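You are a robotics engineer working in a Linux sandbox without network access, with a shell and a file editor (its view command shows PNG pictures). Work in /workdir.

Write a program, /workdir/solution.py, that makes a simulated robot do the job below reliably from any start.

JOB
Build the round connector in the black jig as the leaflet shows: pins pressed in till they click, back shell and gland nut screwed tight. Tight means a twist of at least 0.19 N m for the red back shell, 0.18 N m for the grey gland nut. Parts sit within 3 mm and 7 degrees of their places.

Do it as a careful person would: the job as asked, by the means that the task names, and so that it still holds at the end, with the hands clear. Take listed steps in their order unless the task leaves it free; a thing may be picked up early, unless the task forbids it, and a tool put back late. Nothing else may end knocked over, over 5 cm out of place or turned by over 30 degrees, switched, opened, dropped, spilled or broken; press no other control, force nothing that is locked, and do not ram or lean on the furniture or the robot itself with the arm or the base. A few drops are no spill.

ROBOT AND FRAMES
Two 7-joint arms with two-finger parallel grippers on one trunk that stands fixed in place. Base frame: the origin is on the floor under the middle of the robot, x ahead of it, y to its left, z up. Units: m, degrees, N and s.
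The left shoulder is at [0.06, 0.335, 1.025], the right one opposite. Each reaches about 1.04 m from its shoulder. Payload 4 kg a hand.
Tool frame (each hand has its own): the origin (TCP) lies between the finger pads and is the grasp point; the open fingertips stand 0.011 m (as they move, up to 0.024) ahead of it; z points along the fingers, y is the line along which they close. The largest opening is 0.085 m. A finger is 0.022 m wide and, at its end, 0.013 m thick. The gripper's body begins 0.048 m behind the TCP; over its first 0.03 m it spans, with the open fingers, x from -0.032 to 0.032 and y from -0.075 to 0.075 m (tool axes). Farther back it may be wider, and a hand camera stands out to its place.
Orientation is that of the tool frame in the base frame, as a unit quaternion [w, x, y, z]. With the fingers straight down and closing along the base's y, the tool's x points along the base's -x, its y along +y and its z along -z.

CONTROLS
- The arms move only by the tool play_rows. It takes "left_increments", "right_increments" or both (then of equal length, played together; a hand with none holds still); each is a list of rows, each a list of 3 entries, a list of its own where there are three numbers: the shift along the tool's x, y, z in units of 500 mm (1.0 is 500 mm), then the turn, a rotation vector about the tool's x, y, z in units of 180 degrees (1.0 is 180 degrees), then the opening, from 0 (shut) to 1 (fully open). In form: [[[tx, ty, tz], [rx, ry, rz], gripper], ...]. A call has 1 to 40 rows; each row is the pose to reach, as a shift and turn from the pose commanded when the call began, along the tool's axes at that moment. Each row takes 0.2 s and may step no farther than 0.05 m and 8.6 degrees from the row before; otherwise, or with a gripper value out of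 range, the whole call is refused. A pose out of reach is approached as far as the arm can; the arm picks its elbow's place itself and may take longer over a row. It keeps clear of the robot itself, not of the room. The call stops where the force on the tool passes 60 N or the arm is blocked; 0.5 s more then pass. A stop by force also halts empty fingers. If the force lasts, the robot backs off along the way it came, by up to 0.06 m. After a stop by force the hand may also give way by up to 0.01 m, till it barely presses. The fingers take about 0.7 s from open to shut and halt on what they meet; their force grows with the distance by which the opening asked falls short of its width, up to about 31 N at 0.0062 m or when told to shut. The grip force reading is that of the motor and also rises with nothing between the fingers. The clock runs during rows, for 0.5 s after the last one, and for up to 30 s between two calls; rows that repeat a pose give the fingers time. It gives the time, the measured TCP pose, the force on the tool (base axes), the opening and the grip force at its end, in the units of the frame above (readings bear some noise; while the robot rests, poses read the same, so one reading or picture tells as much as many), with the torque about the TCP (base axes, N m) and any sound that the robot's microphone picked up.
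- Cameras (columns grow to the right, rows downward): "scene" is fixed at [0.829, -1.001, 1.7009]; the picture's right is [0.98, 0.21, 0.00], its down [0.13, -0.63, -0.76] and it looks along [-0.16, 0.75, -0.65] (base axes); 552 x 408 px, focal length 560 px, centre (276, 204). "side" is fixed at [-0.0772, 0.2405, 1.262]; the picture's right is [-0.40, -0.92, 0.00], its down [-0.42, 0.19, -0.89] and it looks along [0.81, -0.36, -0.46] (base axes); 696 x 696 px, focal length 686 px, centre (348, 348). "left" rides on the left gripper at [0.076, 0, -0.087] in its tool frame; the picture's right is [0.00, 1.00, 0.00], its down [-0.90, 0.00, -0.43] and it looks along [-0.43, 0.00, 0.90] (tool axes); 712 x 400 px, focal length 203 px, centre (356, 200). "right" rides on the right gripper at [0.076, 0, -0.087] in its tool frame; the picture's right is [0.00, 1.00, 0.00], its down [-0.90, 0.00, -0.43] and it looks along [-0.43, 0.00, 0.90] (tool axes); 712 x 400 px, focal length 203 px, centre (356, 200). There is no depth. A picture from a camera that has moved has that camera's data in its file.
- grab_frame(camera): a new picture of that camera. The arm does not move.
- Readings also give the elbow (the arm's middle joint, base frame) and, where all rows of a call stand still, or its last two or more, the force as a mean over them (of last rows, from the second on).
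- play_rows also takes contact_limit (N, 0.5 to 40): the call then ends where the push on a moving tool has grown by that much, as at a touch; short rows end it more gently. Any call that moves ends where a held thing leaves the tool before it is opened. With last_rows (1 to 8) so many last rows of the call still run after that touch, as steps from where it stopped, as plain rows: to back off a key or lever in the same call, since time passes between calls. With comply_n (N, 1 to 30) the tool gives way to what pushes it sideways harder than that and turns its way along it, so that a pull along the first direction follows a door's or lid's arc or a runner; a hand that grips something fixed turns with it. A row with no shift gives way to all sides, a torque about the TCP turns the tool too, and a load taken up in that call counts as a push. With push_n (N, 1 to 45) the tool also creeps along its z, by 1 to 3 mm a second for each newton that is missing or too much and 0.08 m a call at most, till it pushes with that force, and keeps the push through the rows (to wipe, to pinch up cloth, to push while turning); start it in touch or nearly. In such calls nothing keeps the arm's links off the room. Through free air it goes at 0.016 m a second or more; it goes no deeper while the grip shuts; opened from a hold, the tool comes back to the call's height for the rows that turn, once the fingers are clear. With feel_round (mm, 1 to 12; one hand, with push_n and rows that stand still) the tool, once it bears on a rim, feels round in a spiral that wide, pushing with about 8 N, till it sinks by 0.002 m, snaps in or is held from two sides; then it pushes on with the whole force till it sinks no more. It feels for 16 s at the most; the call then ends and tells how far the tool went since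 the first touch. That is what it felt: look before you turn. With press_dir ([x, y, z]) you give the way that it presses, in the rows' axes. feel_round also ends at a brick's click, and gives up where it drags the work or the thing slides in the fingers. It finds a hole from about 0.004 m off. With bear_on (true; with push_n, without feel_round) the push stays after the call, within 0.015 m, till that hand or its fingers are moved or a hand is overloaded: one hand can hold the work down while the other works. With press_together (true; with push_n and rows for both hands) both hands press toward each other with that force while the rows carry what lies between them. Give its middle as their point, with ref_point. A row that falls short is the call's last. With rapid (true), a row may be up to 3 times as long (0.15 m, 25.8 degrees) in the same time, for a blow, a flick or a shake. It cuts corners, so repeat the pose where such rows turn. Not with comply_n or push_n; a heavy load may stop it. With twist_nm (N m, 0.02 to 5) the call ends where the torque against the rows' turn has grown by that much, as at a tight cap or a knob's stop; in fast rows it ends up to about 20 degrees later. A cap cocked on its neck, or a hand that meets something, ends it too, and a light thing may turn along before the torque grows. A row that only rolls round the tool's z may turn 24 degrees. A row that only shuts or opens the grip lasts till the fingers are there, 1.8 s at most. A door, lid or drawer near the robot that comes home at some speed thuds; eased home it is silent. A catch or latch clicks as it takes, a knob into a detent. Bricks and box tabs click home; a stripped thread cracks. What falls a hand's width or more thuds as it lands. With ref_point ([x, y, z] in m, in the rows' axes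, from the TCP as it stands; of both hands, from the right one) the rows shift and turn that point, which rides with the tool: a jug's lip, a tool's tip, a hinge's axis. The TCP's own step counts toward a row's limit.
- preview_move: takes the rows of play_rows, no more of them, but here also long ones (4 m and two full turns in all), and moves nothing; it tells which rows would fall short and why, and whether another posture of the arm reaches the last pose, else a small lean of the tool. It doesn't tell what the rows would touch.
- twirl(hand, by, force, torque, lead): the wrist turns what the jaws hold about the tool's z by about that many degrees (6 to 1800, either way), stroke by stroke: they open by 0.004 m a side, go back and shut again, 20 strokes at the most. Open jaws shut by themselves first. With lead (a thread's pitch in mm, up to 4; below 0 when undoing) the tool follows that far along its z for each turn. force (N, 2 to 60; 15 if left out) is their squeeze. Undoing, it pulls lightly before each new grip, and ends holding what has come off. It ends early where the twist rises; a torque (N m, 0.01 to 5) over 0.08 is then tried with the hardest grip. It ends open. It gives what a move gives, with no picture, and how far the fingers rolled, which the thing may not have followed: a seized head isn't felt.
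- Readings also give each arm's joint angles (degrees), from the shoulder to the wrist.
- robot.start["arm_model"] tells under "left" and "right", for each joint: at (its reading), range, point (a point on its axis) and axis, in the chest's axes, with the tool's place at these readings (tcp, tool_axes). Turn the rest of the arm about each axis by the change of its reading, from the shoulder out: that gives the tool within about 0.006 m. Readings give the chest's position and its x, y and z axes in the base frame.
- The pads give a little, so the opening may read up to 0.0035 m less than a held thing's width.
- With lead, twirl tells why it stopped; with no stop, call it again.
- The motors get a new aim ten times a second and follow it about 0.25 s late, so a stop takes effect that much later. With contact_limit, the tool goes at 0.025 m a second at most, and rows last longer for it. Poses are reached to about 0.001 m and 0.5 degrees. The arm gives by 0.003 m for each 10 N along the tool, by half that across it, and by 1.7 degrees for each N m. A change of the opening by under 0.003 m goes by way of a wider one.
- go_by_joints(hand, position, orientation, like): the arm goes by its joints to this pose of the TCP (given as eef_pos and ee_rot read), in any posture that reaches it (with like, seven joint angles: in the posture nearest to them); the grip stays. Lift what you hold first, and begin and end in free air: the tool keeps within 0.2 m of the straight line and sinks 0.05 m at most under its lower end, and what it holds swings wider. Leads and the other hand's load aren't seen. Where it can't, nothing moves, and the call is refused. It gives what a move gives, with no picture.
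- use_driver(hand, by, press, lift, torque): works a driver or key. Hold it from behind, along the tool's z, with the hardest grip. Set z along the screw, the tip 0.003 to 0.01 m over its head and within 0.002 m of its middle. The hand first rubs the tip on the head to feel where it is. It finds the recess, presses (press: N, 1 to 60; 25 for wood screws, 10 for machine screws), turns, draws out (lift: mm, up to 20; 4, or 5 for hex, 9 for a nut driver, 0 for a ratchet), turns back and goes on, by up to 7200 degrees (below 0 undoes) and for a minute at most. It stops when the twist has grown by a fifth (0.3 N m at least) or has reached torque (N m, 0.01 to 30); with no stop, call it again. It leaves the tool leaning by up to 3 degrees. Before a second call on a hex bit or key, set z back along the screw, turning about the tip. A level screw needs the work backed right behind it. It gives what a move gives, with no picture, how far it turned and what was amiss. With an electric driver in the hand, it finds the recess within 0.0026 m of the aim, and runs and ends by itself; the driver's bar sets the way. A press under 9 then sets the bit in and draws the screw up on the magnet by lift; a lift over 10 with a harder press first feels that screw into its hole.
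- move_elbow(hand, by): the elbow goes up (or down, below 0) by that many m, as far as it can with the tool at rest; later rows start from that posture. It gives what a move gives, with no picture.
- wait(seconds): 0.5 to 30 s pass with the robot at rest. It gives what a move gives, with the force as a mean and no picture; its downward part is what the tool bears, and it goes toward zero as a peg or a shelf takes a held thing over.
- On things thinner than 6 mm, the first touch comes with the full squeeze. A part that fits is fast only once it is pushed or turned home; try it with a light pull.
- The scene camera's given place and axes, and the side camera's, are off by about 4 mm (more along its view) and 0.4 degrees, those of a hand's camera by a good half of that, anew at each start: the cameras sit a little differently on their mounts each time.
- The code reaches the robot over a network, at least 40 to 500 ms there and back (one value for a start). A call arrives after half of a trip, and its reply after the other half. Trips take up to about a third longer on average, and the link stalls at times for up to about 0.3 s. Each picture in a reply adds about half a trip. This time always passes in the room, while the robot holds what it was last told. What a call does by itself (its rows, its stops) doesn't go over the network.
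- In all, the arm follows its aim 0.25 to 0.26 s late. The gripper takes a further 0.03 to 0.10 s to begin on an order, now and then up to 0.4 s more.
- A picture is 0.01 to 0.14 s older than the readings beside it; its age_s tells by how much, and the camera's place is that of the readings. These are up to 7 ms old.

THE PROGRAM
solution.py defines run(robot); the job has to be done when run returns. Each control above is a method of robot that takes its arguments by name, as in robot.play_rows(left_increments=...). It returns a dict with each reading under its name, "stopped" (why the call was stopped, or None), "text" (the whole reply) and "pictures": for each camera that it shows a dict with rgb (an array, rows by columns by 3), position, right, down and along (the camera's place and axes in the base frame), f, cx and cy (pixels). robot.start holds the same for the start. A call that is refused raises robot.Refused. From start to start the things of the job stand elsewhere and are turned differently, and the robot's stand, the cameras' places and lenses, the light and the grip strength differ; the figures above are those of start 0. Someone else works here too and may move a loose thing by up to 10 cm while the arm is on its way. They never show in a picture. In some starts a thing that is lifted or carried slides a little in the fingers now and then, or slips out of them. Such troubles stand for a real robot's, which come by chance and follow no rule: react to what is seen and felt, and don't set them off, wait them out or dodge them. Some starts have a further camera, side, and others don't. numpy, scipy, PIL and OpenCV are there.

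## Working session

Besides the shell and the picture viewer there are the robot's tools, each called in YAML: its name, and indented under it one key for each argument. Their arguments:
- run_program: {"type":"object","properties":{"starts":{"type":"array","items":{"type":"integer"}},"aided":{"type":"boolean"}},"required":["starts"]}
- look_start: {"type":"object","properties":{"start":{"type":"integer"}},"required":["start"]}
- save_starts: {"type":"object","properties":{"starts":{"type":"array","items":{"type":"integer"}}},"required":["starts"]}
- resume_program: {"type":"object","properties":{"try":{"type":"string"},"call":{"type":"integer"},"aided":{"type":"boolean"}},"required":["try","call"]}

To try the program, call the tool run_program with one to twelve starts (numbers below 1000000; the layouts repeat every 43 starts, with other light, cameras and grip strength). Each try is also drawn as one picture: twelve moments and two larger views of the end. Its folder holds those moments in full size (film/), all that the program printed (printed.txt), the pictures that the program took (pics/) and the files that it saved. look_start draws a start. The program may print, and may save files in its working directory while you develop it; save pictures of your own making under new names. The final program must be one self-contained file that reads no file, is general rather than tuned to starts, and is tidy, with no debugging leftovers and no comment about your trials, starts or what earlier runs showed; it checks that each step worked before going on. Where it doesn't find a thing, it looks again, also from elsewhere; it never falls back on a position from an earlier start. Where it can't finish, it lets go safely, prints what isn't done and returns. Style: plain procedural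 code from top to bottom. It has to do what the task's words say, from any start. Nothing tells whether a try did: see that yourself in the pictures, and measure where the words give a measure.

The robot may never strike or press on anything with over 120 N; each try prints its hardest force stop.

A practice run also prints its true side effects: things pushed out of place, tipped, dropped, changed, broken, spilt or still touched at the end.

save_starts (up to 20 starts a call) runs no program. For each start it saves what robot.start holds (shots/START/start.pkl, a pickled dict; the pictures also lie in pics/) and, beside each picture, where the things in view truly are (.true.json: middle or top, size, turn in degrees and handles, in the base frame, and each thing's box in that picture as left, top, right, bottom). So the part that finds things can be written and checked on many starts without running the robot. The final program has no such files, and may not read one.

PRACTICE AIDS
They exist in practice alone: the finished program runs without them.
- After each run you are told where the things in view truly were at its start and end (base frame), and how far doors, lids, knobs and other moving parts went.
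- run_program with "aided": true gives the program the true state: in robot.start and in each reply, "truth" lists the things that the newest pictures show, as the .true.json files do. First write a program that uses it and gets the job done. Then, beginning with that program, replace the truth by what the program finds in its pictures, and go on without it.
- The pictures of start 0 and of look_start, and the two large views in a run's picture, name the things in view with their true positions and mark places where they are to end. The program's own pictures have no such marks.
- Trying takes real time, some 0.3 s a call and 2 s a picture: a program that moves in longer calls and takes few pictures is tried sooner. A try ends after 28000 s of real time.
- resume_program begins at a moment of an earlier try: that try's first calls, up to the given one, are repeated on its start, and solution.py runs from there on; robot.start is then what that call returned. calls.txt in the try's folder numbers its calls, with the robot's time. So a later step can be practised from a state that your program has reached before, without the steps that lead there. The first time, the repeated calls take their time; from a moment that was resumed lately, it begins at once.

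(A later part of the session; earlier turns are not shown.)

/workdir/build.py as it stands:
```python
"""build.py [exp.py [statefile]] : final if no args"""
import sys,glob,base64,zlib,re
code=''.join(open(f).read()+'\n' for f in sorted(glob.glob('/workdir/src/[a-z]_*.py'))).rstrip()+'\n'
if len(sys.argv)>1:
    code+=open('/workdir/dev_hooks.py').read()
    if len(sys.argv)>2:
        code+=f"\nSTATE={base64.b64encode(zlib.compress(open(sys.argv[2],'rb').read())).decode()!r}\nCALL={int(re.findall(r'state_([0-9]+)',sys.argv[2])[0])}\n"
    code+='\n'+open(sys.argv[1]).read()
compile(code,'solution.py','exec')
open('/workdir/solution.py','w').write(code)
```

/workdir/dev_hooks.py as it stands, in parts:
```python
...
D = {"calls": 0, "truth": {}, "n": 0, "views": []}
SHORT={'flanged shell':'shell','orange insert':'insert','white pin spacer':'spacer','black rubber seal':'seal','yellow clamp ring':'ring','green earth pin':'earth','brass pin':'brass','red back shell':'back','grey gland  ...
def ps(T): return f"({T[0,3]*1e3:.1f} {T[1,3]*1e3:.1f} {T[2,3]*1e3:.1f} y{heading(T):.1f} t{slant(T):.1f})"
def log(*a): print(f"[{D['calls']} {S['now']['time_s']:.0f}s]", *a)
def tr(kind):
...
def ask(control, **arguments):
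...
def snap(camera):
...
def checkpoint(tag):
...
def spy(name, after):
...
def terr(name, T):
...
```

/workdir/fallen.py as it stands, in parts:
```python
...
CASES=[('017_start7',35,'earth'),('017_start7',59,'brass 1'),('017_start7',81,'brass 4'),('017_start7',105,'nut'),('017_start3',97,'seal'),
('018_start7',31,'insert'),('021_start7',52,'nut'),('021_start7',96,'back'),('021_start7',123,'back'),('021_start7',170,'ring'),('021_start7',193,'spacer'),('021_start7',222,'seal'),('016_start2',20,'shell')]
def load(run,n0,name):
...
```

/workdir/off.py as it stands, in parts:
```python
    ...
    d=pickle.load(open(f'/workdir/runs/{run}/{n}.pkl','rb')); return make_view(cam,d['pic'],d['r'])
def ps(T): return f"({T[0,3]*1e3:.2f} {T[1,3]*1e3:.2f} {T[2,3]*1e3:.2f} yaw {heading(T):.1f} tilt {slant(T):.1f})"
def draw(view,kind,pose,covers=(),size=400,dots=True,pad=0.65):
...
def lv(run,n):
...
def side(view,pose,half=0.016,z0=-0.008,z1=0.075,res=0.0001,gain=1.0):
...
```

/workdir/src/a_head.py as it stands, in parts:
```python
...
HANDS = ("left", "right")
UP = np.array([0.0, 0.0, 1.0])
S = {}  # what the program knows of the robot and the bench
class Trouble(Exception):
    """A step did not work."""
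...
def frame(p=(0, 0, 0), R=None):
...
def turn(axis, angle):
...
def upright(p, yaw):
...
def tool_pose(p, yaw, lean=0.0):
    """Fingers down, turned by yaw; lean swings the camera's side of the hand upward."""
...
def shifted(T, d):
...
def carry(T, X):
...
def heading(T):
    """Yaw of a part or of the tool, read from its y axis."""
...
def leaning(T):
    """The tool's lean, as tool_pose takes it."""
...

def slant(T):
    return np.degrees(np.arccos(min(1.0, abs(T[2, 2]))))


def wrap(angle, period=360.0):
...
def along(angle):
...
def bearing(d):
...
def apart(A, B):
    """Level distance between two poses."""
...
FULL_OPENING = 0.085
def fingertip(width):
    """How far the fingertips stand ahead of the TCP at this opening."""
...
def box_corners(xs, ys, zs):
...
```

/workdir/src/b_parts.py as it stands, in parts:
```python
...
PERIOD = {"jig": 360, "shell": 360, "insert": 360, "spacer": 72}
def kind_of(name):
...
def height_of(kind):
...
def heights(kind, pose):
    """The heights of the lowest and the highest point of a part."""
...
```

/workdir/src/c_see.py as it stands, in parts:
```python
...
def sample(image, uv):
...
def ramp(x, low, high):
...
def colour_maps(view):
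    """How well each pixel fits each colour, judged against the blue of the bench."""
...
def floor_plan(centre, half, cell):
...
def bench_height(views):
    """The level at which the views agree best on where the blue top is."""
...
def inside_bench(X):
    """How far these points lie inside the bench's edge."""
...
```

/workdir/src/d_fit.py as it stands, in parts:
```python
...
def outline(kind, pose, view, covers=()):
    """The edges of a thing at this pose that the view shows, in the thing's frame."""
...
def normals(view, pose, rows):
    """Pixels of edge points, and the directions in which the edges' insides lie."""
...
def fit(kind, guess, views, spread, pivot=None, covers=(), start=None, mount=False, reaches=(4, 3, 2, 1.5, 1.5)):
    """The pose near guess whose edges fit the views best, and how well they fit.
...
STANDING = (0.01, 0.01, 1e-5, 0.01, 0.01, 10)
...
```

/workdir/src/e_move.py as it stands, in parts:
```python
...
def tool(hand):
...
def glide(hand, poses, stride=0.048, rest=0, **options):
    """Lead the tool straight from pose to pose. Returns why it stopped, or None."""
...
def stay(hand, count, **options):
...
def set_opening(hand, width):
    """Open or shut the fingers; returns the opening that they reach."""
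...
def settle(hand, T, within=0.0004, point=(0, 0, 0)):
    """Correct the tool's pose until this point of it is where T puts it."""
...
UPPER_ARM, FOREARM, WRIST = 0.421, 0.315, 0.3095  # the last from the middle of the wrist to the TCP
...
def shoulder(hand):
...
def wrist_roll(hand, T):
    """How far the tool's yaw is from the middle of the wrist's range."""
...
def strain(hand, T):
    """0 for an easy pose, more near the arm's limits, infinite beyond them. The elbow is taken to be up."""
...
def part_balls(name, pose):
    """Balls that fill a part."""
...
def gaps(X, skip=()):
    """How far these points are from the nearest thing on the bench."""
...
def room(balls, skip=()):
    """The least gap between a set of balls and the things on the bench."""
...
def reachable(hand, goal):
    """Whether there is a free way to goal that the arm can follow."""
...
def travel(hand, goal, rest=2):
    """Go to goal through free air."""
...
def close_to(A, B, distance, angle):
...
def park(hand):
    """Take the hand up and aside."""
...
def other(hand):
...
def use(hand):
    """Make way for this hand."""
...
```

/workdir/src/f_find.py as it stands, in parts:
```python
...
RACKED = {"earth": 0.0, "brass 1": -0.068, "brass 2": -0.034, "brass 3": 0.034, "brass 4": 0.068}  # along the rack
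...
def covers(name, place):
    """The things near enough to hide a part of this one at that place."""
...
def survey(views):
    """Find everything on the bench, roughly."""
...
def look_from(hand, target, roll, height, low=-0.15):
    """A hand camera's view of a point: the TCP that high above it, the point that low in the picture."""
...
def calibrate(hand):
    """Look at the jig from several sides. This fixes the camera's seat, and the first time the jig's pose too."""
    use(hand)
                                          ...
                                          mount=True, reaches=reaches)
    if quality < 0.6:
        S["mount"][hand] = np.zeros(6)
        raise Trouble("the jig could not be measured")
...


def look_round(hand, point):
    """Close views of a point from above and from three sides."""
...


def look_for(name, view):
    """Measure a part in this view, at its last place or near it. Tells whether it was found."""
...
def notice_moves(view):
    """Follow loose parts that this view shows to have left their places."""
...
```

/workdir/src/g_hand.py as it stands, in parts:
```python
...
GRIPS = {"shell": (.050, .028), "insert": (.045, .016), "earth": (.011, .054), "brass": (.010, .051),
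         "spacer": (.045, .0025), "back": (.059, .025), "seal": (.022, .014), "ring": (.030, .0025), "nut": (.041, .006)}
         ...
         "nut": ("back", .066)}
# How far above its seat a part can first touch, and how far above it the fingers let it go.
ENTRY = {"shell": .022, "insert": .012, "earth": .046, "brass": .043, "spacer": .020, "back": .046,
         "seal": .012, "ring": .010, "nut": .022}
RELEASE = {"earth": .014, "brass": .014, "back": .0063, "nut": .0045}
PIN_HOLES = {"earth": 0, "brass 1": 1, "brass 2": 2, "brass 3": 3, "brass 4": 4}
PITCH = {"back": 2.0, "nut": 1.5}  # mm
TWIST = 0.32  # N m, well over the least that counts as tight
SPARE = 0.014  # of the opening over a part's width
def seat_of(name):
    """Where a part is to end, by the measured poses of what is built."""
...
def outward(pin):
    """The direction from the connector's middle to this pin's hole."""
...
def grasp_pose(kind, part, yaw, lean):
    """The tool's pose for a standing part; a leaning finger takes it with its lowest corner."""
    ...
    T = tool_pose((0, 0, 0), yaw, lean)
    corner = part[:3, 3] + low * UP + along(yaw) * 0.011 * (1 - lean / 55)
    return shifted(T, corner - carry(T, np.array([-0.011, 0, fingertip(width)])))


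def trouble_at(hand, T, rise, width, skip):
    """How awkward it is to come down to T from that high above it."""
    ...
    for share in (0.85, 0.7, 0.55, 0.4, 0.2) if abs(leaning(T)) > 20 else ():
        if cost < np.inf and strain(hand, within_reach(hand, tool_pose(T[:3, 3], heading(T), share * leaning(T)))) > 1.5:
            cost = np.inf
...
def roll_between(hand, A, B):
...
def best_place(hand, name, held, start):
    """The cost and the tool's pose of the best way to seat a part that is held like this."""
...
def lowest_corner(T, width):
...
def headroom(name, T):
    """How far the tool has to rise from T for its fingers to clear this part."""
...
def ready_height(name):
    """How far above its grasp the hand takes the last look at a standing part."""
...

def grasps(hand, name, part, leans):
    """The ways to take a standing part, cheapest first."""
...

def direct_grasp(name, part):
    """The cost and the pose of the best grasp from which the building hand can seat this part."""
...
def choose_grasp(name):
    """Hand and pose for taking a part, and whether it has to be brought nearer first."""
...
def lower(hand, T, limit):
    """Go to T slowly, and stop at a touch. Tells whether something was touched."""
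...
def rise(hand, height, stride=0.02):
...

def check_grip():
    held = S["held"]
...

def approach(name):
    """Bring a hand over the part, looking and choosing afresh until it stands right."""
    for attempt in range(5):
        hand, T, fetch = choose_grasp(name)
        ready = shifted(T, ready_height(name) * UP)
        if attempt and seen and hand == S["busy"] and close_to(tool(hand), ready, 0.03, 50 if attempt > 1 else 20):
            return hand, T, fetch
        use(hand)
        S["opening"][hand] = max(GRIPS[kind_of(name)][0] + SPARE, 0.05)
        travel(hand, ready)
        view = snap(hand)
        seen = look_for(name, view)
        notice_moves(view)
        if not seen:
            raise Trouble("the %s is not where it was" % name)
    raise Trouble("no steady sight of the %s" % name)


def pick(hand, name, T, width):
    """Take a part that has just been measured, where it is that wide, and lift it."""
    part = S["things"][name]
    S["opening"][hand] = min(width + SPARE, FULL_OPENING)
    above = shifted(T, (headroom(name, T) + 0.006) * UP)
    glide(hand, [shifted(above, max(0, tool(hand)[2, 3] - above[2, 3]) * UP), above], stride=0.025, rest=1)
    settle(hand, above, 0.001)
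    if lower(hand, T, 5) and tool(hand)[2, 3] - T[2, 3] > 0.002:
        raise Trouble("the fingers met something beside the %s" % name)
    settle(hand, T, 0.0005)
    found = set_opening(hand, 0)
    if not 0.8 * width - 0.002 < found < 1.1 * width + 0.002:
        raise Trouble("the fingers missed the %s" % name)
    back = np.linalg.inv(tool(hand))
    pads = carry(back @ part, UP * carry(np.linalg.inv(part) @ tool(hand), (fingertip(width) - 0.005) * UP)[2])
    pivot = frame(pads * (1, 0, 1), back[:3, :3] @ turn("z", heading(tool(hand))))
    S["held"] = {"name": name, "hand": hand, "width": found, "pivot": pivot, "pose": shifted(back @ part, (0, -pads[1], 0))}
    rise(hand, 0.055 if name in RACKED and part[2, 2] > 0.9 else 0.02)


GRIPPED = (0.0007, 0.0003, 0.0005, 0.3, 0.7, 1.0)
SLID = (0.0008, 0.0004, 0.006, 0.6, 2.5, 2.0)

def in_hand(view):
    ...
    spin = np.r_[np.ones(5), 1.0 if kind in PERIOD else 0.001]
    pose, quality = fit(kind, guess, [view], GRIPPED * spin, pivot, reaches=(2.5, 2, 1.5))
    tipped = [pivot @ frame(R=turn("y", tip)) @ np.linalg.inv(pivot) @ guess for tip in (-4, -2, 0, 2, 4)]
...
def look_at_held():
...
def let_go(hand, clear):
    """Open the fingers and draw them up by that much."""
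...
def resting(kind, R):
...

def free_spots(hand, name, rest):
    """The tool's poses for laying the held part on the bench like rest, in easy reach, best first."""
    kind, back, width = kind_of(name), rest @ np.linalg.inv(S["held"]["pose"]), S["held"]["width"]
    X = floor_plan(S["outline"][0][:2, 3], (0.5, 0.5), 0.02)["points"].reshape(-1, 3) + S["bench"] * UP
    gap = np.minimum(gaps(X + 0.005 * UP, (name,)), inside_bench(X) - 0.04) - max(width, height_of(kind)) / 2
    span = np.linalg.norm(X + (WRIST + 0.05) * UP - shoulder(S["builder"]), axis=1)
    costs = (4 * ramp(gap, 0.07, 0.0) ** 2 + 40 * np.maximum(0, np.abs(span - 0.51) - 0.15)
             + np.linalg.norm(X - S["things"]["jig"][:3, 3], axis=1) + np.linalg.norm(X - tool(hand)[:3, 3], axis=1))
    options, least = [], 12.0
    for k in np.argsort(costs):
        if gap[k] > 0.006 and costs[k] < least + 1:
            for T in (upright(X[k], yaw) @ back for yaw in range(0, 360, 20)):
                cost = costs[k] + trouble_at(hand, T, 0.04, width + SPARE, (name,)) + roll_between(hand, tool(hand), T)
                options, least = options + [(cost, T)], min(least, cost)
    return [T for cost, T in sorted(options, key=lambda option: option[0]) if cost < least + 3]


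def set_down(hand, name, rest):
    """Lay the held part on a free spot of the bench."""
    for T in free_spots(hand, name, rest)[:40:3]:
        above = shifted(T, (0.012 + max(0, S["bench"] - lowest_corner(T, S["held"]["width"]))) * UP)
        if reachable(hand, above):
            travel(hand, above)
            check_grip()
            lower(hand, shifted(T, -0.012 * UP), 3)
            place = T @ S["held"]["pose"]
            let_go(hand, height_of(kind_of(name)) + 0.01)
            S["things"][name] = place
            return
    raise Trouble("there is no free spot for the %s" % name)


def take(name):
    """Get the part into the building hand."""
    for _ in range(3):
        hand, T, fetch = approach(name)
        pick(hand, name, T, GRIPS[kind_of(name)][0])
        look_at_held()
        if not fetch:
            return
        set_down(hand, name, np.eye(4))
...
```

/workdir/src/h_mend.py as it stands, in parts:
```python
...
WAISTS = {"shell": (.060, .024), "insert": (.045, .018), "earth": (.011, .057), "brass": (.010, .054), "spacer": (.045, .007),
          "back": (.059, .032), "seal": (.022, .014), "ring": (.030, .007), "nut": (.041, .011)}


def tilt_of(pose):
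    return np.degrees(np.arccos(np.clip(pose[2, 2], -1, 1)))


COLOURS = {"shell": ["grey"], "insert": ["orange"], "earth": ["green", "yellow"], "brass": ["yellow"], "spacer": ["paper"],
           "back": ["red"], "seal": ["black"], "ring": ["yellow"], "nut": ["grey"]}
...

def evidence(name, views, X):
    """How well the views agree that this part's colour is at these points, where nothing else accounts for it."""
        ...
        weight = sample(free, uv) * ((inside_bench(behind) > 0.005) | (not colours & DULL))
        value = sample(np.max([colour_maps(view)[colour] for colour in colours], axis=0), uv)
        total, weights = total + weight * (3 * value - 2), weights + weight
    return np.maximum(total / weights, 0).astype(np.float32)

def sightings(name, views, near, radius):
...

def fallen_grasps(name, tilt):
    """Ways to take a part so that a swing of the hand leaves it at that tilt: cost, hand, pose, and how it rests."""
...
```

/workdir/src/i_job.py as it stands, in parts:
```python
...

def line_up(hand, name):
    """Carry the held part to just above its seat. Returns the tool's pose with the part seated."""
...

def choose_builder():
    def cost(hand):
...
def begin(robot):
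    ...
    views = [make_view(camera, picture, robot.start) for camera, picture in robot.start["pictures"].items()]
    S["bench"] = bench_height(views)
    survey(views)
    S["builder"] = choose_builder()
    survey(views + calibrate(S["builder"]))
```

```bash
cd /workdir; cp -r src tmp/src_bak1; python - <<'E'
def sub(p,a,b,n=1):
    s=open(p).read(); assert a in s,(p,a); open(p,'w').write(s.replace(a,b) if n==0 else s.replace(a,b,n))
def cut(p,a,b,new):
    s=open(p).read(); i=s.index(a); j=s.index(b,i) if b else len(s); open(p,'w').write(s[:i]+new+s[j:])

# ---- hand
p='src/g_hand.py'
sub(p,'''# How far above its seat a part can first touch, and how far above it the fingers let it go.''','''# How far above its seat a part can first touch, and where a thread begins.''')
sub(p,'''RELEASE = {"earth": .014, "brass": .014, "back": .0063, "nut": .0045}''','''THREAD = {"back": .0063, "nut": .0045}''')
sub(p,'''        if cost < np.inf and strain(hand, within''','''        cost += 0.3 * ramp(abs(wrist_roll(hand, T)), 70, 130)
        if cost < np.inf and strain(hand, within''')
cut(p,'def grasps(','def direct_grasp(','''def touching(name):
    """This part and the things that it lies on or in."""
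    balls = part_balls(name, S["things"][name])
    return [name] + [thing for thing in S["built"] + ["jig"] if room(balls, set(S["things"]) - {thing}) < 0.002]


def grasps(hand, name, part, leans):
    """The ways to take a standing part, cheapest first."""
    kind, skip = kind_of(name), touching(name)
    options = []
    for lean in leans:
        for yaw in range(0, 360, 15):
            T = grasp_pose(kind, part, yaw, lean)
            cost = trouble_at(hand, T, ready_height(name), GRIPS[kind][0] + SPARE, skip)
            if cost < np.inf and not (kind == "insert" and abs(wrap(yaw - heading(part), 180)) < 45):
                options.append((cost + lean / 25 + roll_between(hand, tool(hand), T), T))
    return sorted(options, key=lambda option: option[0])


''')
sub(p,'corner = part[:3, 3] + low * UP + along','corner = carry(part, low * UP) + along')
cut(p,'def check_grip(','GRIPPED =','''def gripping():
    held = S["held"]
    return bool(held) and S["now"][held["hand"] + "_width"] > held["width"] - 0.004


def check_grip():
    if not gripping():
        raise Trouble("the %s slipped out of the fingers" % S["held"]["name"])


def reach_for(hand, name, T, width):
    """Lower the open fingers round a part that has just been measured, where it is that wide."""
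    S["opening"][hand] = min(width + SPARE, FULL_OPENING)
    above = shifted(T, (headroom(name, T) + 0.006) * UP)
    glide(hand, [shifted(above, max(0, tool(hand)[2, 3] - above[2, 3]) * UP), above], stride=0.025, rest=1)
    settle(hand, above, 0.001)
    if lower(hand, T, 5) and tool(hand)[2, 3] - T[2, 3] > 0.002:
        raise Trouble("the fingers met something beside the %s" % name)
    settle(hand, T, 0.0005)


def pick(hand, name, T, width):
    """Take a part and lift it."""
    part = S["things"][name]
    reach_for(hand, name, T, width)
    found = set_opening(hand, 0)
    if not 0.8 * width - 0.002 < found < 1.1 * width + 0.002:
        raise Trouble("the fingers missed the %s" % name)
    back = np.linalg.inv(tool(hand))
    pads = carry(back @ part, UP * carry(np.linalg.inv(part) @ tool(hand), (fingertip(width) - 0.005) * UP)[2])
    pivot = frame(pads * (1, 0, 1), back[:3, :3] @ part[:3, :3] @ turn("z", heading(np.linalg.inv(part) @ tool(hand))))
    S["held"] = {"name": name, "hand": hand, "width": found, "pivot": pivot, "home": part,
                 "pose": shifted(back @ part, (0, -pads[1], 0)), "spread": GRIPPED if tilt_of(part) < 0.5 else LOOSELY}
    rise(hand, 0.055 if name in RACKED and tilt_of(part) < 20 else 0.02)


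''')
sub(p,'''SLID = (''','''LOOSELY = (0.0012, 0.0004, 0.0012, 1.0, 3.0, 2.0)
SLID = (''')
sub(p,'GRIPPED * spin','held["spread"] * spin')
cut(p,'def free_spots(',None,'''def free_spots(hand, name, rest):
    """The tool's poses for laying the held part on the bench like rest, in easy reach: good ones, unlike each other."""
    kind, back, width = kind_of(name), rest @ np.linalg.inv(S["held"]["pose"]), S["held"]["width"]
    X = floor_plan(S["outline"][0][:2, 3], (0.5, 0.5), 0.025)["points"].reshape(-1, 3) + S["bench"] * UP
    gap = np.minimum(gaps(X + 0.005 * UP, (name,)), inside_bench(X) - 0.04) - max(width, height_of(kind)) / 2
    arm = X + (WRIST + 0.05) * UP - shoulder(S["builder"])
    lying = np.sin(np.radians(tilt_of(rest)))
    costs = (4 * ramp(gap, 0.07 + 0.05 * lying, 0.0) ** 2 + 40 * np.maximum(0, np.abs(np.linalg.norm(arm, axis=1) - 0.53) - 0.13)
             + np.linalg.norm(X - S["things"]["jig"][:3, 3], axis=1) + np.linalg.norm(X - tool(hand)[:3, 3], axis=1))
    options, least = [], 12.0
    for k in np.argsort(costs):
        if gap[k] > 0.006 and costs[k] < least + 1.5:
            for place in (upright(X[k], yaw) for yaw in range(0, 360, 20)):
                T = place @ back
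                cost = (costs[k] + trouble_at(hand, T, 0.04, width + SPARE, (name,)) + roll_between(hand, tool(hand), T)
                        + 1.5 * ((place @ rest)[:3, 2] @ along(bearing(arm[k]))) ** 2)
                options, least = options + [(cost, T)], min(least, cost)
    chosen = []
    for cost, T in sorted(options, key=lambda option: option[0]):
        if cost < least + 5 and len(chosen) < 12 and not any(close_to(T, known, 0.08, 30) for known in chosen):
            chosen.append(T)
    return chosen


def lay(hand, T, height):
    """Carry the held part to that height above this pose of the tool, and let it down until it bears."""
    name, place = S["held"]["name"], T @ S["held"]["pose"]
    travel(hand, shifted(T, height * UP))
    check_grip()
    lower(hand, shifted(T, -0.012 * UP), 3)
    let_go(hand, height_of(kind_of(name)) + 0.01)
    S["things"][name] = place


def set_down(hand, name, rest):
    """Lay the held part on a free spot of the bench."""
    for T in free_spots(hand, name, rest):
        height = 0.012 + max(0, S["bench"] - lowest_corner(T, S["held"]["width"]))
        if reachable(hand, shifted(T, height * UP)):
            return lay(hand, T, height)
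    raise Trouble("there is no free spot for the %s" % name)
''')
sub('src/a_head.py','''def slant(T):
    return np.degrees(np.arccos(min(1.0, abs(T[2, 2]))))
''','''def tilt_of(pose):
    """How far a part is from standing upright."""
    return np.degrees(np.arccos(np.clip(pose[2, 2], -1, 1)))
''')

# ---- mending
p='src/h_mend.py'
cut(p,'def tilt_of(','COLOURS =','')
sub(p,'''.007), "nut": (.041, .011)}


''','''.007), "nut": (.041, .011)}
TWO_WAY = ("spacer", "seal", "ring")  # alike at both ends
''')
sub(p,'''        value = sample(np.max([colour_maps(view)[colour] for colour in colours], axis=0), uv)
        total, weights = total + weight * (3 * value - 2), weights + weight
''','''        total, weights = total + weight * (3 * sample(own_colour(name, view), uv) - 2), weights + weight
''')
sub(p,'''def evidence(''','''def own_colour(name, view):
    return np.max([colour_maps(view)[colour] for colour in COLOURS[kind_of(name)]], axis=0)


def colour_share(name, pose, views):
    """The share of a part's edges that have its colour on one side."""
    shares = []
    for view in views:
        rows = outline("fallen " + kind_of(name), pose, view, covers(name, pose))
        if len(rows):
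            uv, n = normals(view, pose, rows)
            shares += list(sample(own_colour(name, view), uv + np.multiply.outer((-2, 2), n)).max(0))
    return np.mean(shares or 0)


def evidence(''')
cut(p,'def fallen_grasps(',None,'''def settled(name, pose, views):
    """A measured pose, made exact where the part rests on the bench on an end or on its side."""
    kind = kind_of(name)
    if kind in TWO_WAY and tilt_of(pose) > 90:
        pose = pose @ frame(height_of(kind) * UP, turn("y", 180))
    if heights(kind, pose)[0] > S["bench"] + 0.0045:
        return pose
    tilt = min((0, 88 if name in RACKED else 90, 180), key=lambda tilt: abs(tilt - tilt_of(pose)))
    swing = tilt - tilt_of(pose) if abs(tilt - tilt_of(pose)) < 8 else 0
    R = Rotation.from_rotvec(swing * along(bearing(pose[:3, 2]) + 90), degrees=True).as_matrix() @ pose[:3, :3]
    middle = np.r_[carry(pose, height_of(kind) / 2 * UP)[:2], S["bench"]]
    return fit("fallen " + kind, shifted(resting(kind, R), middle), views, STANDING, frame(middle), covers(name, pose))[0]


def stands(name):
    """Whether a part is known to stand upright on the bench or in the rack."""
    pose = S["things"][name]
    return tilt_of(pose) < 0.5 and pose[2, 3] < S["bench"] + (0.008 if name in RACKED else 0.001)


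def in_seat(name):
    """Whether a part is known to sit in its seat, if not yet pressed or screwed home."""
    pose, seat, kind = S["things"][name], seat_of(name), kind_of(name)
    proud = 0.008 if name in RACKED else THREAD.get(kind, 0) + 0.002
    return (apart(pose, seat) < 0.003 and tilt_of(pose) < 5 and -0.003 < pose[2, 3] - seat[2, 3] < proud
            and abs(wrap(heading(pose) - heading(seat), PERIOD.get(kind, 1))) < 8)


def viewer(point):
    """The hand that is to look at this point, made ready."""
    spans = {hand: np.linalg.norm((point - shoulder(hand))[:2]) for hand in HANDS}
    hand = S["builder"] if spans[S["builder"]] < max(0.74, min(spans.values()) + 0.08) else other(S["builder"])
    use(hand)
    if hand not in S["calibrated"]:
        calibrate(hand)
    return hand


def examine(name, point):
    """Look closely for a part round this point. Tells whether it was found."""
    views = look_round(viewer(point), point)
    pose, quality = measure_fallen(name, views, (sightings(name, views, point, 0.04) + [point])[0])
    if quality < 0.33 or colour_share(name, pose, views) < 0.35:
        return False
    S["things"][name] = settled(name, pose, views)
    return True


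def search(name):
    """Find a part again, however it lies: at its last place, in its seat, round about, then all over the bench."""
    last, lift = S["things"][name], height_of(kind_of(name)) / 2 * UP
    if stands(name) and look_for(name, look_from(viewer(last[:3, 3]), carry(last, lift), 0, 0.11)):
        return
    if apart(last, seat_of(name)) < 0.04 and examine(name, carry(seat_of(name), lift)):
        return
    bench, half = S["outline"]
    corners = carry(bench, box_corners((-half[0] / 2, half[0] / 2), (-half[1] / 2, half[1] / 2), [0]))
    for near in [np.r_[last[:2, 3], S["bench"]], *corners]:
        hand = viewer(near)
        sense = 1 if wrist_roll(hand, tool(hand)) > 0 else -1
        views = [look_from(hand, near, sense * roll, 0.22, 0.0) for roll in (120, 40, -40, -120)]
        if any(examine(name, point) for point in sightings(name, views, near, 0.28)):
            return
    raise Trouble("the %s is nowhere to be seen" % name)


def fallen_grasps(name, tilts):
    """Ways to take a part so that a swing of the hand gives it one of these tilts: cost, hand, pose, and how it rests."""
    kind, part, skip = kind_of(name), S["things"][name], touching(name)
    width, waist = WAISTS[kind]
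    if 12 < tilt_of(part) < 168:
        yaws = bearing(part[:3, 2]) + np.array([0, 180])
    else:
        yaws = heading(part) + np.arange(0, 360, 90 if kind == "shell" else 15)
    options = []
    for yaw in yaws:
        now = np.degrees(np.arctan2(part[:3, 2] @ along(yaw), part[2, 2]))
        for swing in {wrap(side * tilt - now) for tilt in tilts for side in (1, -1)}:
            rest = resting(kind, turn("y", swing) @ turn("z", -yaw) @ part[:3, :3])
            for lean in (lean for lean in range(-40, 81, 10) if -42 < lean + swing < 85):
                T = tool_pose((0, 0, 0), yaw, lean)
                T = shifted(T, carry(part, waist * UP) - carry(T, (fingertip(width) - 0.007) * UP))
                T = shifted(T, max(0, heights(kind, part)[0] + 0.001 - lowest_corner(T, width)) * UP)
                effort = (lean / 50) ** 2 * (3 if name in RACKED else 1) + ((lean + swing) / 60) ** 2
                options += [(effort + (hand != S["builder"]) + trouble_at(hand, T, 0.04, width + SPARE, skip), hand, T, rest)
                            for hand in HANDS]
    return sorted((option for option in options if option[0] < np.inf), key=lambda option: option[0])


def pick_fallen(name, options, most):
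    """Take a part in the first of these ways that the arm can follow. Returns the hand and how the part is to rest."""
    width = WAISTS[kind_of(name)][0]
    for cost, hand, T, rest in options[:8]:
        if cost < most:
            use(hand)
            S["opening"][hand] = min(width + SPARE, FULL_OPENING)
            above = shifted(T, (headroom(name, T) + 0.015) * UP)
            if reachable(hand, above):
                travel(hand, above)
                pick(hand, name, T, width)
                return hand, rest
    return None


def pick_fallen_pin(name):
    """Take a lying pin so that the building hand can seat it. Tells whether there was a way."""
    options = [(cost + best_place(hand, name, np.linalg.inv(T) @ S["things"][name], T)[0], hand, T, rest)
               for cost, hand, T, rest in fallen_grasps(name, [0]) if hand == S["builder"]]
    return pick_fallen(name, sorted(options, key=lambda option: option[0]), 8)


def turn_over(name):
    """Stand a fallen part up on the bench, or else lay it where that is easier."""
    taken = None
    if name not in RACKED:
        taken = pick_fallen(name, fallen_grasps(name, [0, 180] if name in TWO_WAY else [0]), 6)
    taken = taken or pick_fallen(name, fallen_grasps(name, [88 if name in RACKED else 90]), 20)
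    if not taken:
        raise Trouble("the %s lies where the fingers cannot take it" % name)
    set_down(taken[0], name, taken[1])
    if name in TWO_WAY and tilt_of(S["things"][name]) > 170:
        S["things"][name] = S["things"][name] @ frame(height_of(name) * UP, turn("y", 180))
    search(name)


def make_safe():
    """After a mishap: put back what is still held, open the fingers and draw them up."""
    hand, held = S["busy"], S["held"]
    if gripping():
        try:
            lay(hand, held["home"] @ np.linalg.inv(held["pose"]), 0.055 if held["name"] in RACKED else 0.015)
        except Trouble:
            if gripping():
                lower(hand, shifted(tool(hand), -0.2 * UP), 3)
    if S["held"]:
        let_go(hand, 0.01)
    elif S["opening"][hand] == 0:
        set_opening(hand, S["now"][hand + "_width"] + SPARE)
    rise(hand, 0.05)
''')

# ---- job
p='src/i_job.py'
cut(p,'def line_up(','def choose_builder(','''def approach(name):
    """Bring a hand over a standing part, looking and choosing afresh until it is right. Returns None if the part is gone."""
    for attempt in range(5):
        hand, T, fetch = choose_grasp(name)
        ready = shifted(T, ready_height(name) * UP)
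        if attempt and hand == S["busy"] and close_to(tool(hand), ready, 0.03, 50 if attempt > 1 else 20):
            return hand, T, fetch
        use(hand)
        S["opening"][hand] = max(GRIPS[kind_of(name)][0] + SPARE, 0.05)
        travel(hand, ready)
        view = snap(hand)
        seen = look_for(name, view)
        notice_moves(view)
        if not seen:
            return None
    raise Trouble("no steady sight of the %s" % name)


def take(name):
    """Get the part into the building hand, from wherever it is."""
    sought = False
    for _ in range(6):
        if stands(name):
            grasp = approach(name) or sought and S["busy"] == choose_grasp(name)[0] and choose_grasp(name)
            sought = not grasp
        elif tilt_of(S["things"][name]) < 12:
            hand, T, fetch = choose_grasp(name)
            use(hand)
            S["opening"][hand] = GRIPS[kind_of(name)][0] + SPARE
            travel(hand, shifted(T, ready_height(name) * UP))
            grasp = hand, T, name not in RACKED
        elif name in RACKED and pick_fallen_pin(name):
            return
        else:
            turn_over(name)
            continue
        if not grasp:
            search(name)
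            continue
        hand, T, fetch = grasp
        pick(hand, name, T, GRIPS[kind_of(name)][0])
        look_at_held()
        if not fetch:
            return
        set_down(hand, name, np.eye(4))
        S["things"][name] = upright(np.r_[S["things"][name][:2, 3], S["bench"]], heading(S["things"][name]))
    raise Trouble("the %s could not be taken" % name)


def line_up(hand, name):
    """Carry the held part to just above its seat. Returns the tool's pose with the part seated."""
    above = (ENTRY[kind_of(name)] + 0.0025) * UP
    for attempt in range(3):
        T = best_place(hand, name, S["held"]["pose"], tool(hand))[1]
        if T is None:
            raise Trouble("the %s cannot be turned to its seat" % name)
        if attempt == 2 or attempt and close_to(tool(hand), shifted(T, above + 0.012 * UP), 0.02, 8):
            break
        travel(hand, shifted(T, above + 0.012 * UP))
        look_at_held()
    glide(hand, [shifted(T, above + 0.004 * UP)], stride=0.01, rest=1)
    settle(hand, shifted(T, above + 0.004 * UP), 0.0005, S["held"]["pose"][:3, 3])
    return T


def set_in(hand, name):
    """Lower the held part into its seat, feeling for the opening if it catches on a rim."""
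    kind = kind_of(name)
    for attempt in range(3):
        T = line_up(hand, name)
        short = THREAD.get(kind, 0)
        if name in RACKED:
            short = seat_of(name)[2, 3] + height_of(kind) + 0.002 - lowest_corner(T, S["held"]["width"])
        T = shifted(T, short * UP)
        lower(hand, shifted(T, (name not in RACKED) * -0.006 * UP), 5)
        for push, near in (({"push_n": 8}, 0.0015), ({"push_n": 10, "feel_round": 4 + attempt}, 0.005), (None, 0.005)):
            check_grip()
            if tool(hand)[2, 3] - T[2, 3] < near and apart(tool(hand), T) < 0.007:
                return
            if push:
                stay(hand, 6, press_dir=(-UP @ T[:3, :3]).tolist(), **push)
        rise(hand, T[2, 3] - short + ENTRY[kind] + 0.012 - tool(hand)[2, 3])
    raise Trouble("the %s does not go into its seat" % name)


def press_pin(hand, name):
    """Press a pin home with the edge of the shut fingertips, which so miss its neighbours."""
    top = seat_of(name)[:3, 3] + (height_of(kind_of(name)) + fingertip(0)) * UP + 0.0075 * along(outward(name))
    poses = [tool_pose(top, outward(name) + yaw) for yaw in (-15, 0, 15, 165, 180, 195)]
    T = min(poses, key=lambda T: trouble_at(hand, T, 0.01, 0, S["built"] + [name, "jig"]) + roll_between(hand, T, tool(hand)))
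    S["opening"][hand] = 0.0
    travel(hand, shifted(T, 0.008 * UP), rest=1)
    for force in (8, 16, 25):
        settle(hand, shifted(T, 0.008 * UP), 0.0008)
        lower(hand, shifted(T, -0.002 * UP), 3)
        stay(hand, 4, push_n=force)
        proud = tool(hand)[2, 3] - T[2, 3]
        rise(hand, 0.008 - proud)
        if abs(proud) < 0.002 and ("snap" in S["heard"] or force == 25):
            return
    raise Trouble("the %s did not click" % name)


def screw_down(hand, name):
    """Turn a part that stands on its thread until it holds the twist."""
    for _ in range(5):
        reply = ask("twirl", hand=hand, by=1440, lead=PITCH[name], torque=TWIST)
        S["opening"][hand] = min(reply[hand + "_width"], FULL_OPENING)
        if "torque asked" in (reply["stopped"] or "") and float(reply["fingers rolled"]) < 20:
            return
    raise Trouble("the %s does not come tight" % name)


def check_seated(hand, name):
    """Look at a part in its seat, if need be from several sides, and keep its measured pose."""
    kind, seat = kind_of(name), seat_of(name)
    spread = SEATED[:5] + (SEATED[5] if kind in PERIOD else 0.01,)
    for attempt in range(2):
        views = look_round(hand, carry(seat, height_of(kind) * UP)) if attempt else [snap(hand)]
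        pose, quality = fit(kind, seat, views, spread, covers=covers(name, seat), reaches=(3, 2, 1.5, 1.5))
        if quality > 0.35 and abs(pose[2, 3] - seat[2, 3]) < 0.002 and colour_share(name, pose, views) > 0.35:
            S["things"][name] = upright(np.r_[pose[:2, 3], seat[2, 3]], heading(pose))
            return
    raise Trouble("the %s does not sit right" % name)


def build(name):
    """Bring a part into its seat, make it fast and check it."""
    hand = S["builder"]
    if not in_seat(name):
        take(name)
        S["heard"] = ""
        set_in(hand, name)
        if name not in THREAD:
            let_go(hand, 0.004 if name in RACKED else ready_height(name))
    else:
        use(hand)
        T = min(grasps(hand, name, S["things"][name], (0,)), key=lambda option: option[0])[1]
        S["opening"][hand] = GRIPS[kind_of(name)][0] + SPARE
        travel(hand, shifted(T, ready_height(name) * UP))
        if name in THREAD:
            reach_for(hand, name, T, GRIPS[name][0])
    S["held"], S["things"][name] = None, seat_of(name)
    if name in RACKED:
        press_pin(hand, name)
        S["opening"][hand] = 0.05
        rise(hand, 0.02)
    elif name in THREAD:
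        screw_down(hand, name)
        rise(hand, ready_height(name))
    check_seated(hand, name)


def build_with_care(name):
    """Build a part in. After a mishap find it again and start over."""
    for attempt in range(6):
        if attempt:
            search(name)
        try:
            build(name)
            S["built"].append(name)
            return
        except Trouble as trouble:
            print("Trying again:", trouble)
            make_safe()
    raise Trouble("the %s could not be fitted" % name)


''')
cut(p,'    S["bench"] = bench_height(views)',None,'''    S["bench"] = bench_height(views)
    for attempt in range(3):
        survey(views)
        hand = S["builder"] = choose_builder()
        close = calibrate(hand)
        if hand in S["calibrated"]:
            return survey(views + close)
        del S["things"]["jig"]
        views += [look_from(hand, S["outline"][0][:3, 3], roll, 0.3) for roll in (-60 - 30 * attempt, 60 + 30 * attempt)]
    raise Trouble("the jig was not found")


def run(robot):
    try:
        begin(robot)
        for name in ORDER:
            build_with_care(name)
        print("The connector is built.")
    except Trouble as trouble:
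        print("Stopped, as %s. Not fitted: %s." % (trouble, ", ".join(name for name in ORDER if name not in S["built"])))
    try:
        if S["busy"]:
            make_safe()
            park(S["busy"])
    except Trouble as trouble:
        print("The hand could not be parked:", trouble)
''')
p='src/f_find.py'
cut(p,'''    if quality < 0.6:
        S["mount"]''','def look_round','''    if quality > 0.6:
        S["calibrated"].append(hand)
    else:
        S["mount"][hand] = np.zeros(6)
    return views


''')
sub('dev_hooks.py','t{slant(T):.1f}','t{tilt_of(T):.1f}')
sub('off.py','tilt {slant(T):.1f}','tilt {tilt_of(T):.1f}')
E
grep -n "slant\|RELEASE\|holding" src/*.py dev_hooks.py; cat heldset.py; ls runs/015_start1 | head -70 | tr '\n' ' '
```

```text
exec(open('off.py').read())
H={"shell": .038, "insert": .026, "earth": .066, "brass": .063, "spacer": .012, "back": .076, "seal": .022, "ring": .012, "nut": .0265}
def cases(pattern='runs/01[0-9]*/v*.pkl'):
    for f in sorted(glob.glob(pattern)):
        run,n=f.split('/')[1],int(f[-8:-4])
        v=lv(run,n)
        h=S.get('held')
        if not h or v['camera']!=h['hand'] or not v['truth']: continue
        k=kind_of(h['name']); pose=v['tool']@h['pose']
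        c=carry(pose,np.array([0,.0018*(k=='insert'),H[k]/2]))
        t=min(v['truth'][k],key=lambda t:np.linalg.norm(c-t['centre']))
        if np.linalg.norm(c-t['centre'])>0.02: continue
        yield run,n,v,k,t
calls.txt film film.png pics printed.txt solution.py state_0011_shell.pkl state_0028_insert.pkl state_0045_earth.pkl state_0069_brass1.pkl state_0093_brass2.pkl state_0117_brass3.pkl state_0138_brass4.pkl state_0167_spacer.pkl state_0203_back.pkl state_0239_seal.pkl state_0263_ring.pkl state_0283_nut.pkl v0003.pkl v0005.pkl v0007.pkl v0009.pkl v0011.pkl v0013.pkl v0020.pkl v0022.pkl v0028.pkl v0030.pkl v0035.pkl v0038.pkl v0045.pkl v0047.pkl v0057.pkl v0059.pkl v0069.pkl v0071.pkl v0077.pkl v0079.pkl v0093.pkl v0095.pkl v0104.pkl v0106.pkl v0117.pkl v0119.pkl v0125.pkl v0127.pkl v0138.pkl v0140.pkl v0149.pkl v0151.pkl v0167.pkl v0170.pkl v0178.pkl v0185.pkl v0192.pkl v0194.pkl v0203.pkl v0206.pkl v0213.pkl v0220.pkl v0229.pkl v0231.pkl v0239.pkl v0241.pkl v0252.pkl v0254.pkl v0263.pkl v0265.pkl v0271.pkl v0273.pkl 
```

```bash
cd /workdir; cat > t2.py <<'E'
from off import *
import re,os,collections
res=collections.defaultdict(lambda:([],[]))
for f in sorted(glob.glob('runs/01[5-7]_*/state_*.pkl')):
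    run=f.split('/')[1]; n=int(re.findall(r'state_(\d+)',f)[0])
    if not os.path.exists(f'runs/{run}/v{n:04d}.pkl'): continue
    st=pickle.load(open(f,'rb'))
    if not st['built'] or f.endswith('trouble.pkl'): continue
    v=lv(run,n); S.update(st)
    names=[S['built'][-1]]+[x for x in ORDER if x not in S['built']][:1]
    for k,name in enumerate(names):
        kind=kind_of(name); seat=seat_of(name); spread=SEATED[:5]+(SEATED[5] if kind in PERIOD else 0.01,)
        pose,q=fit(kind,seat,[v],spread,covers=covers(name,seat),reaches=(3,2,1.5,1.5))
        res[kind][k].append('%.2f/%.2f'%(q,colour_share(name,pose,[v])))
for k,(a,b) in res.items(): print(k,'POS',*a,'\n    NEG',*b)
E
cat > t.py <<'E'
from fallen import *
for i,c in list(enumerate(CASES))[int(sys.argv[1])::2]:
    views,t,ns=load(*c); name=c[2]; kind=kind_of(name); t0=time.time()
    for pl in sightings(name,views,np.array(t['centre'])+(0.01,-0.02,0),0.16)[:2]:
        pose,q=measure_fallen(name,views,pl); cs=colour_share(name,pose,views); pose=settled(name,pose,views)
        print(i,name,'err',(carry(pose,height_of(kind)/2*UP)-t['centre'])*1000,'tilt %.1f/%d q %.2f colour %.2f'%(tilt_of(pose),t['tilt'],q,cs),flush=True)
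E
python t2.py; python t.py 0 > tmp/o0 2>&1 & python t.py 1 > tmp/o1 2>&1; wait; cat tmp/o0 tmp/o1
```

```text
shell POS 0.78/0.99 0.77/0.98 0.80/0.99 0.81/0.98 
    NEG
insert POS 0.82/0.91 0.84/0.95 0.85/0.93 
    NEG 0.09/0.00 0.11/0.00 0.16/0.00 0.11/0.00
earth POS 0.57/0.86 
    NEG 0.26/0.50 0.28/0.31 0.20/0.41
brass POS 0.60/0.64 0.70/0.60 0.30/0.74 0.56/0.71 
    NEG 0.12/0.00 0.16/0.00 0.19/0.00 0.27/0.25
spacer POS 0.81/0.88 
    NEG 0.23/0.08
back POS 0.78/1.00 
    NEG 0.05/0.01
seal POS 0.67/1.00 
    NEG 0.42/0.15
ring POS 0.81/1.00 
    NEG 0.08/0.00
nut POS 
    NEG 0.17/0.01
0 earth err [ 0.68  0.6  -0.4 ] tilt 88.0/88 q 0.38 colour 0.76
2 brass 4 err [0.13 0.09 1.01] tilt 102.4/99 q 0.61 colour 0.92
2 brass 4 err [ 24.59 -29.51  -6.04] tilt 88.0/99 q 0.54 colour 0.84
4 seal err [-1.    1.44 -0.24] tilt 0.0/180 q 0.47 colour 0.91
4 seal err [149.38 -19.83   5.64] tilt 85.3/180 q 0.22 colour 0.16
6 nut err [ 0.06 -0.06 -0.74] tilt 90.0/90 q 0.60 colour 0.70
6 nut err [ 0.06 -0.06 -0.74] tilt 90.0/90 q 0.61 colour 0.70
8 back err [ 0.96  0.52 -0.59] tilt 180.0/180 q 0.50 colour 0.97
8 back err [ 1.26  0.69 -0.59] tilt 180.0/180 q 0.50 colour 0.97
10 spacer err [ 0.5   0.56 -0.74] tilt 90.0/90 q 0.43 colour 0.55
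10 spacer err [ 0.59  0.61 -0.74] tilt 90.0/90 q 0.44 colour 0.54
12 shell err [ 0.4  -0.99 -0.93] tilt 180.0/180 q 0.44 colour 0.78
12 shell err [ 0.4  -0.99 -0.93] tilt 180.0/180 q 0.44 colour 0.78
1 brass 1 err [-0.17 -0.57 -0.04] tilt 88.0/87 q 0.60 colour 0.86
3 nut err [-0.05 -0.38 -0.24] tilt 0.0/0 q 0.68 colour 0.89
3 nut err [-0.05 -0.38 -0.24] tilt 0.0/0 q 0.68 colour 0.89
5 insert err [-0.85  1.07  0.69] tilt 90.0/90 q 0.44 colour 0.60
5 insert err [-0.79  1.11  0.33] tilt 90.1/90 q 0.49 colour 0.63
7 back err [ 0.48 -0.57 -0.24] tilt 90.0/91 q 0.54 colour 0.95
7 back err [ 0.48 -0.57 -0.24] tilt 90.0/91 q 0.54 colour 0.95
9 ring err [ 0.22 -0.29  0.66] tilt 90.0/90 q 0.49 colour 0.98
9 ring err [-141.75  138.01    0.66] tilt 90.0/90 q 0.17 colour 0.20
11 seal err [ 0.1  -0.17 -0.44] tilt 90.0/90 q 0.74 colour 0.98
11 seal err [ 0.05 -0.17 -0.44] tilt 90.0/90 q 0.74 colour 0.96
```

```bash
cd /workdir; cat >> dev_hooks.py <<'E'
spy("measure_fallen", lambda r, name, views, m: log("fallen", name, ps(r[0]), "q %.2f colour %.2f" % (r[1], colour_share(name, r[0], views)), terr(name, r[0])))
spy("search", lambda r, name: log("FOUND", name, ps(S["things"][name]), terr(name, S["things"][name])))
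spy("set_down", lambda r, hand, name, rest: log("set_down", name, ps(S["things"][name]), "lean", round(leaning(tool(hand)))))
spy("unwind", lambda r, hand: log("UNWOUND", np.round(S["now"][hand + "_joint angles"])))
spy("pick_fallen", lambda r, name, options, most: log("pick_fallen", name, bool(r), [(round(o[0], 1), o[1][0], round(leaning(o[2]))) for o in options[:4]]))
_make_safe = make_safe
def make_safe():
    if len(S["built"]) < 12: log("MISHAP", {k: tr(k) for k in D["truth"] if k == kind_of(ORDER[len(S["built"])])}); checkpoint("mishap")
    _make_safe()
_bwc = build_with_care
def build_with_care(name):
    checkpoint(name); _bwc(name)
def pad(): print("=" * 2000, "built", len(S["built"]), "t", S["now"]["time_s"])
E
cat > exp.py <<'E'
_run = run
def run(robot):
    try: _run(robot)
    except Exception: traceback.print_exc(file=__import__('sys').stdout)
    pad()
E
python build.py exp.py
```

```text
(no output)
```

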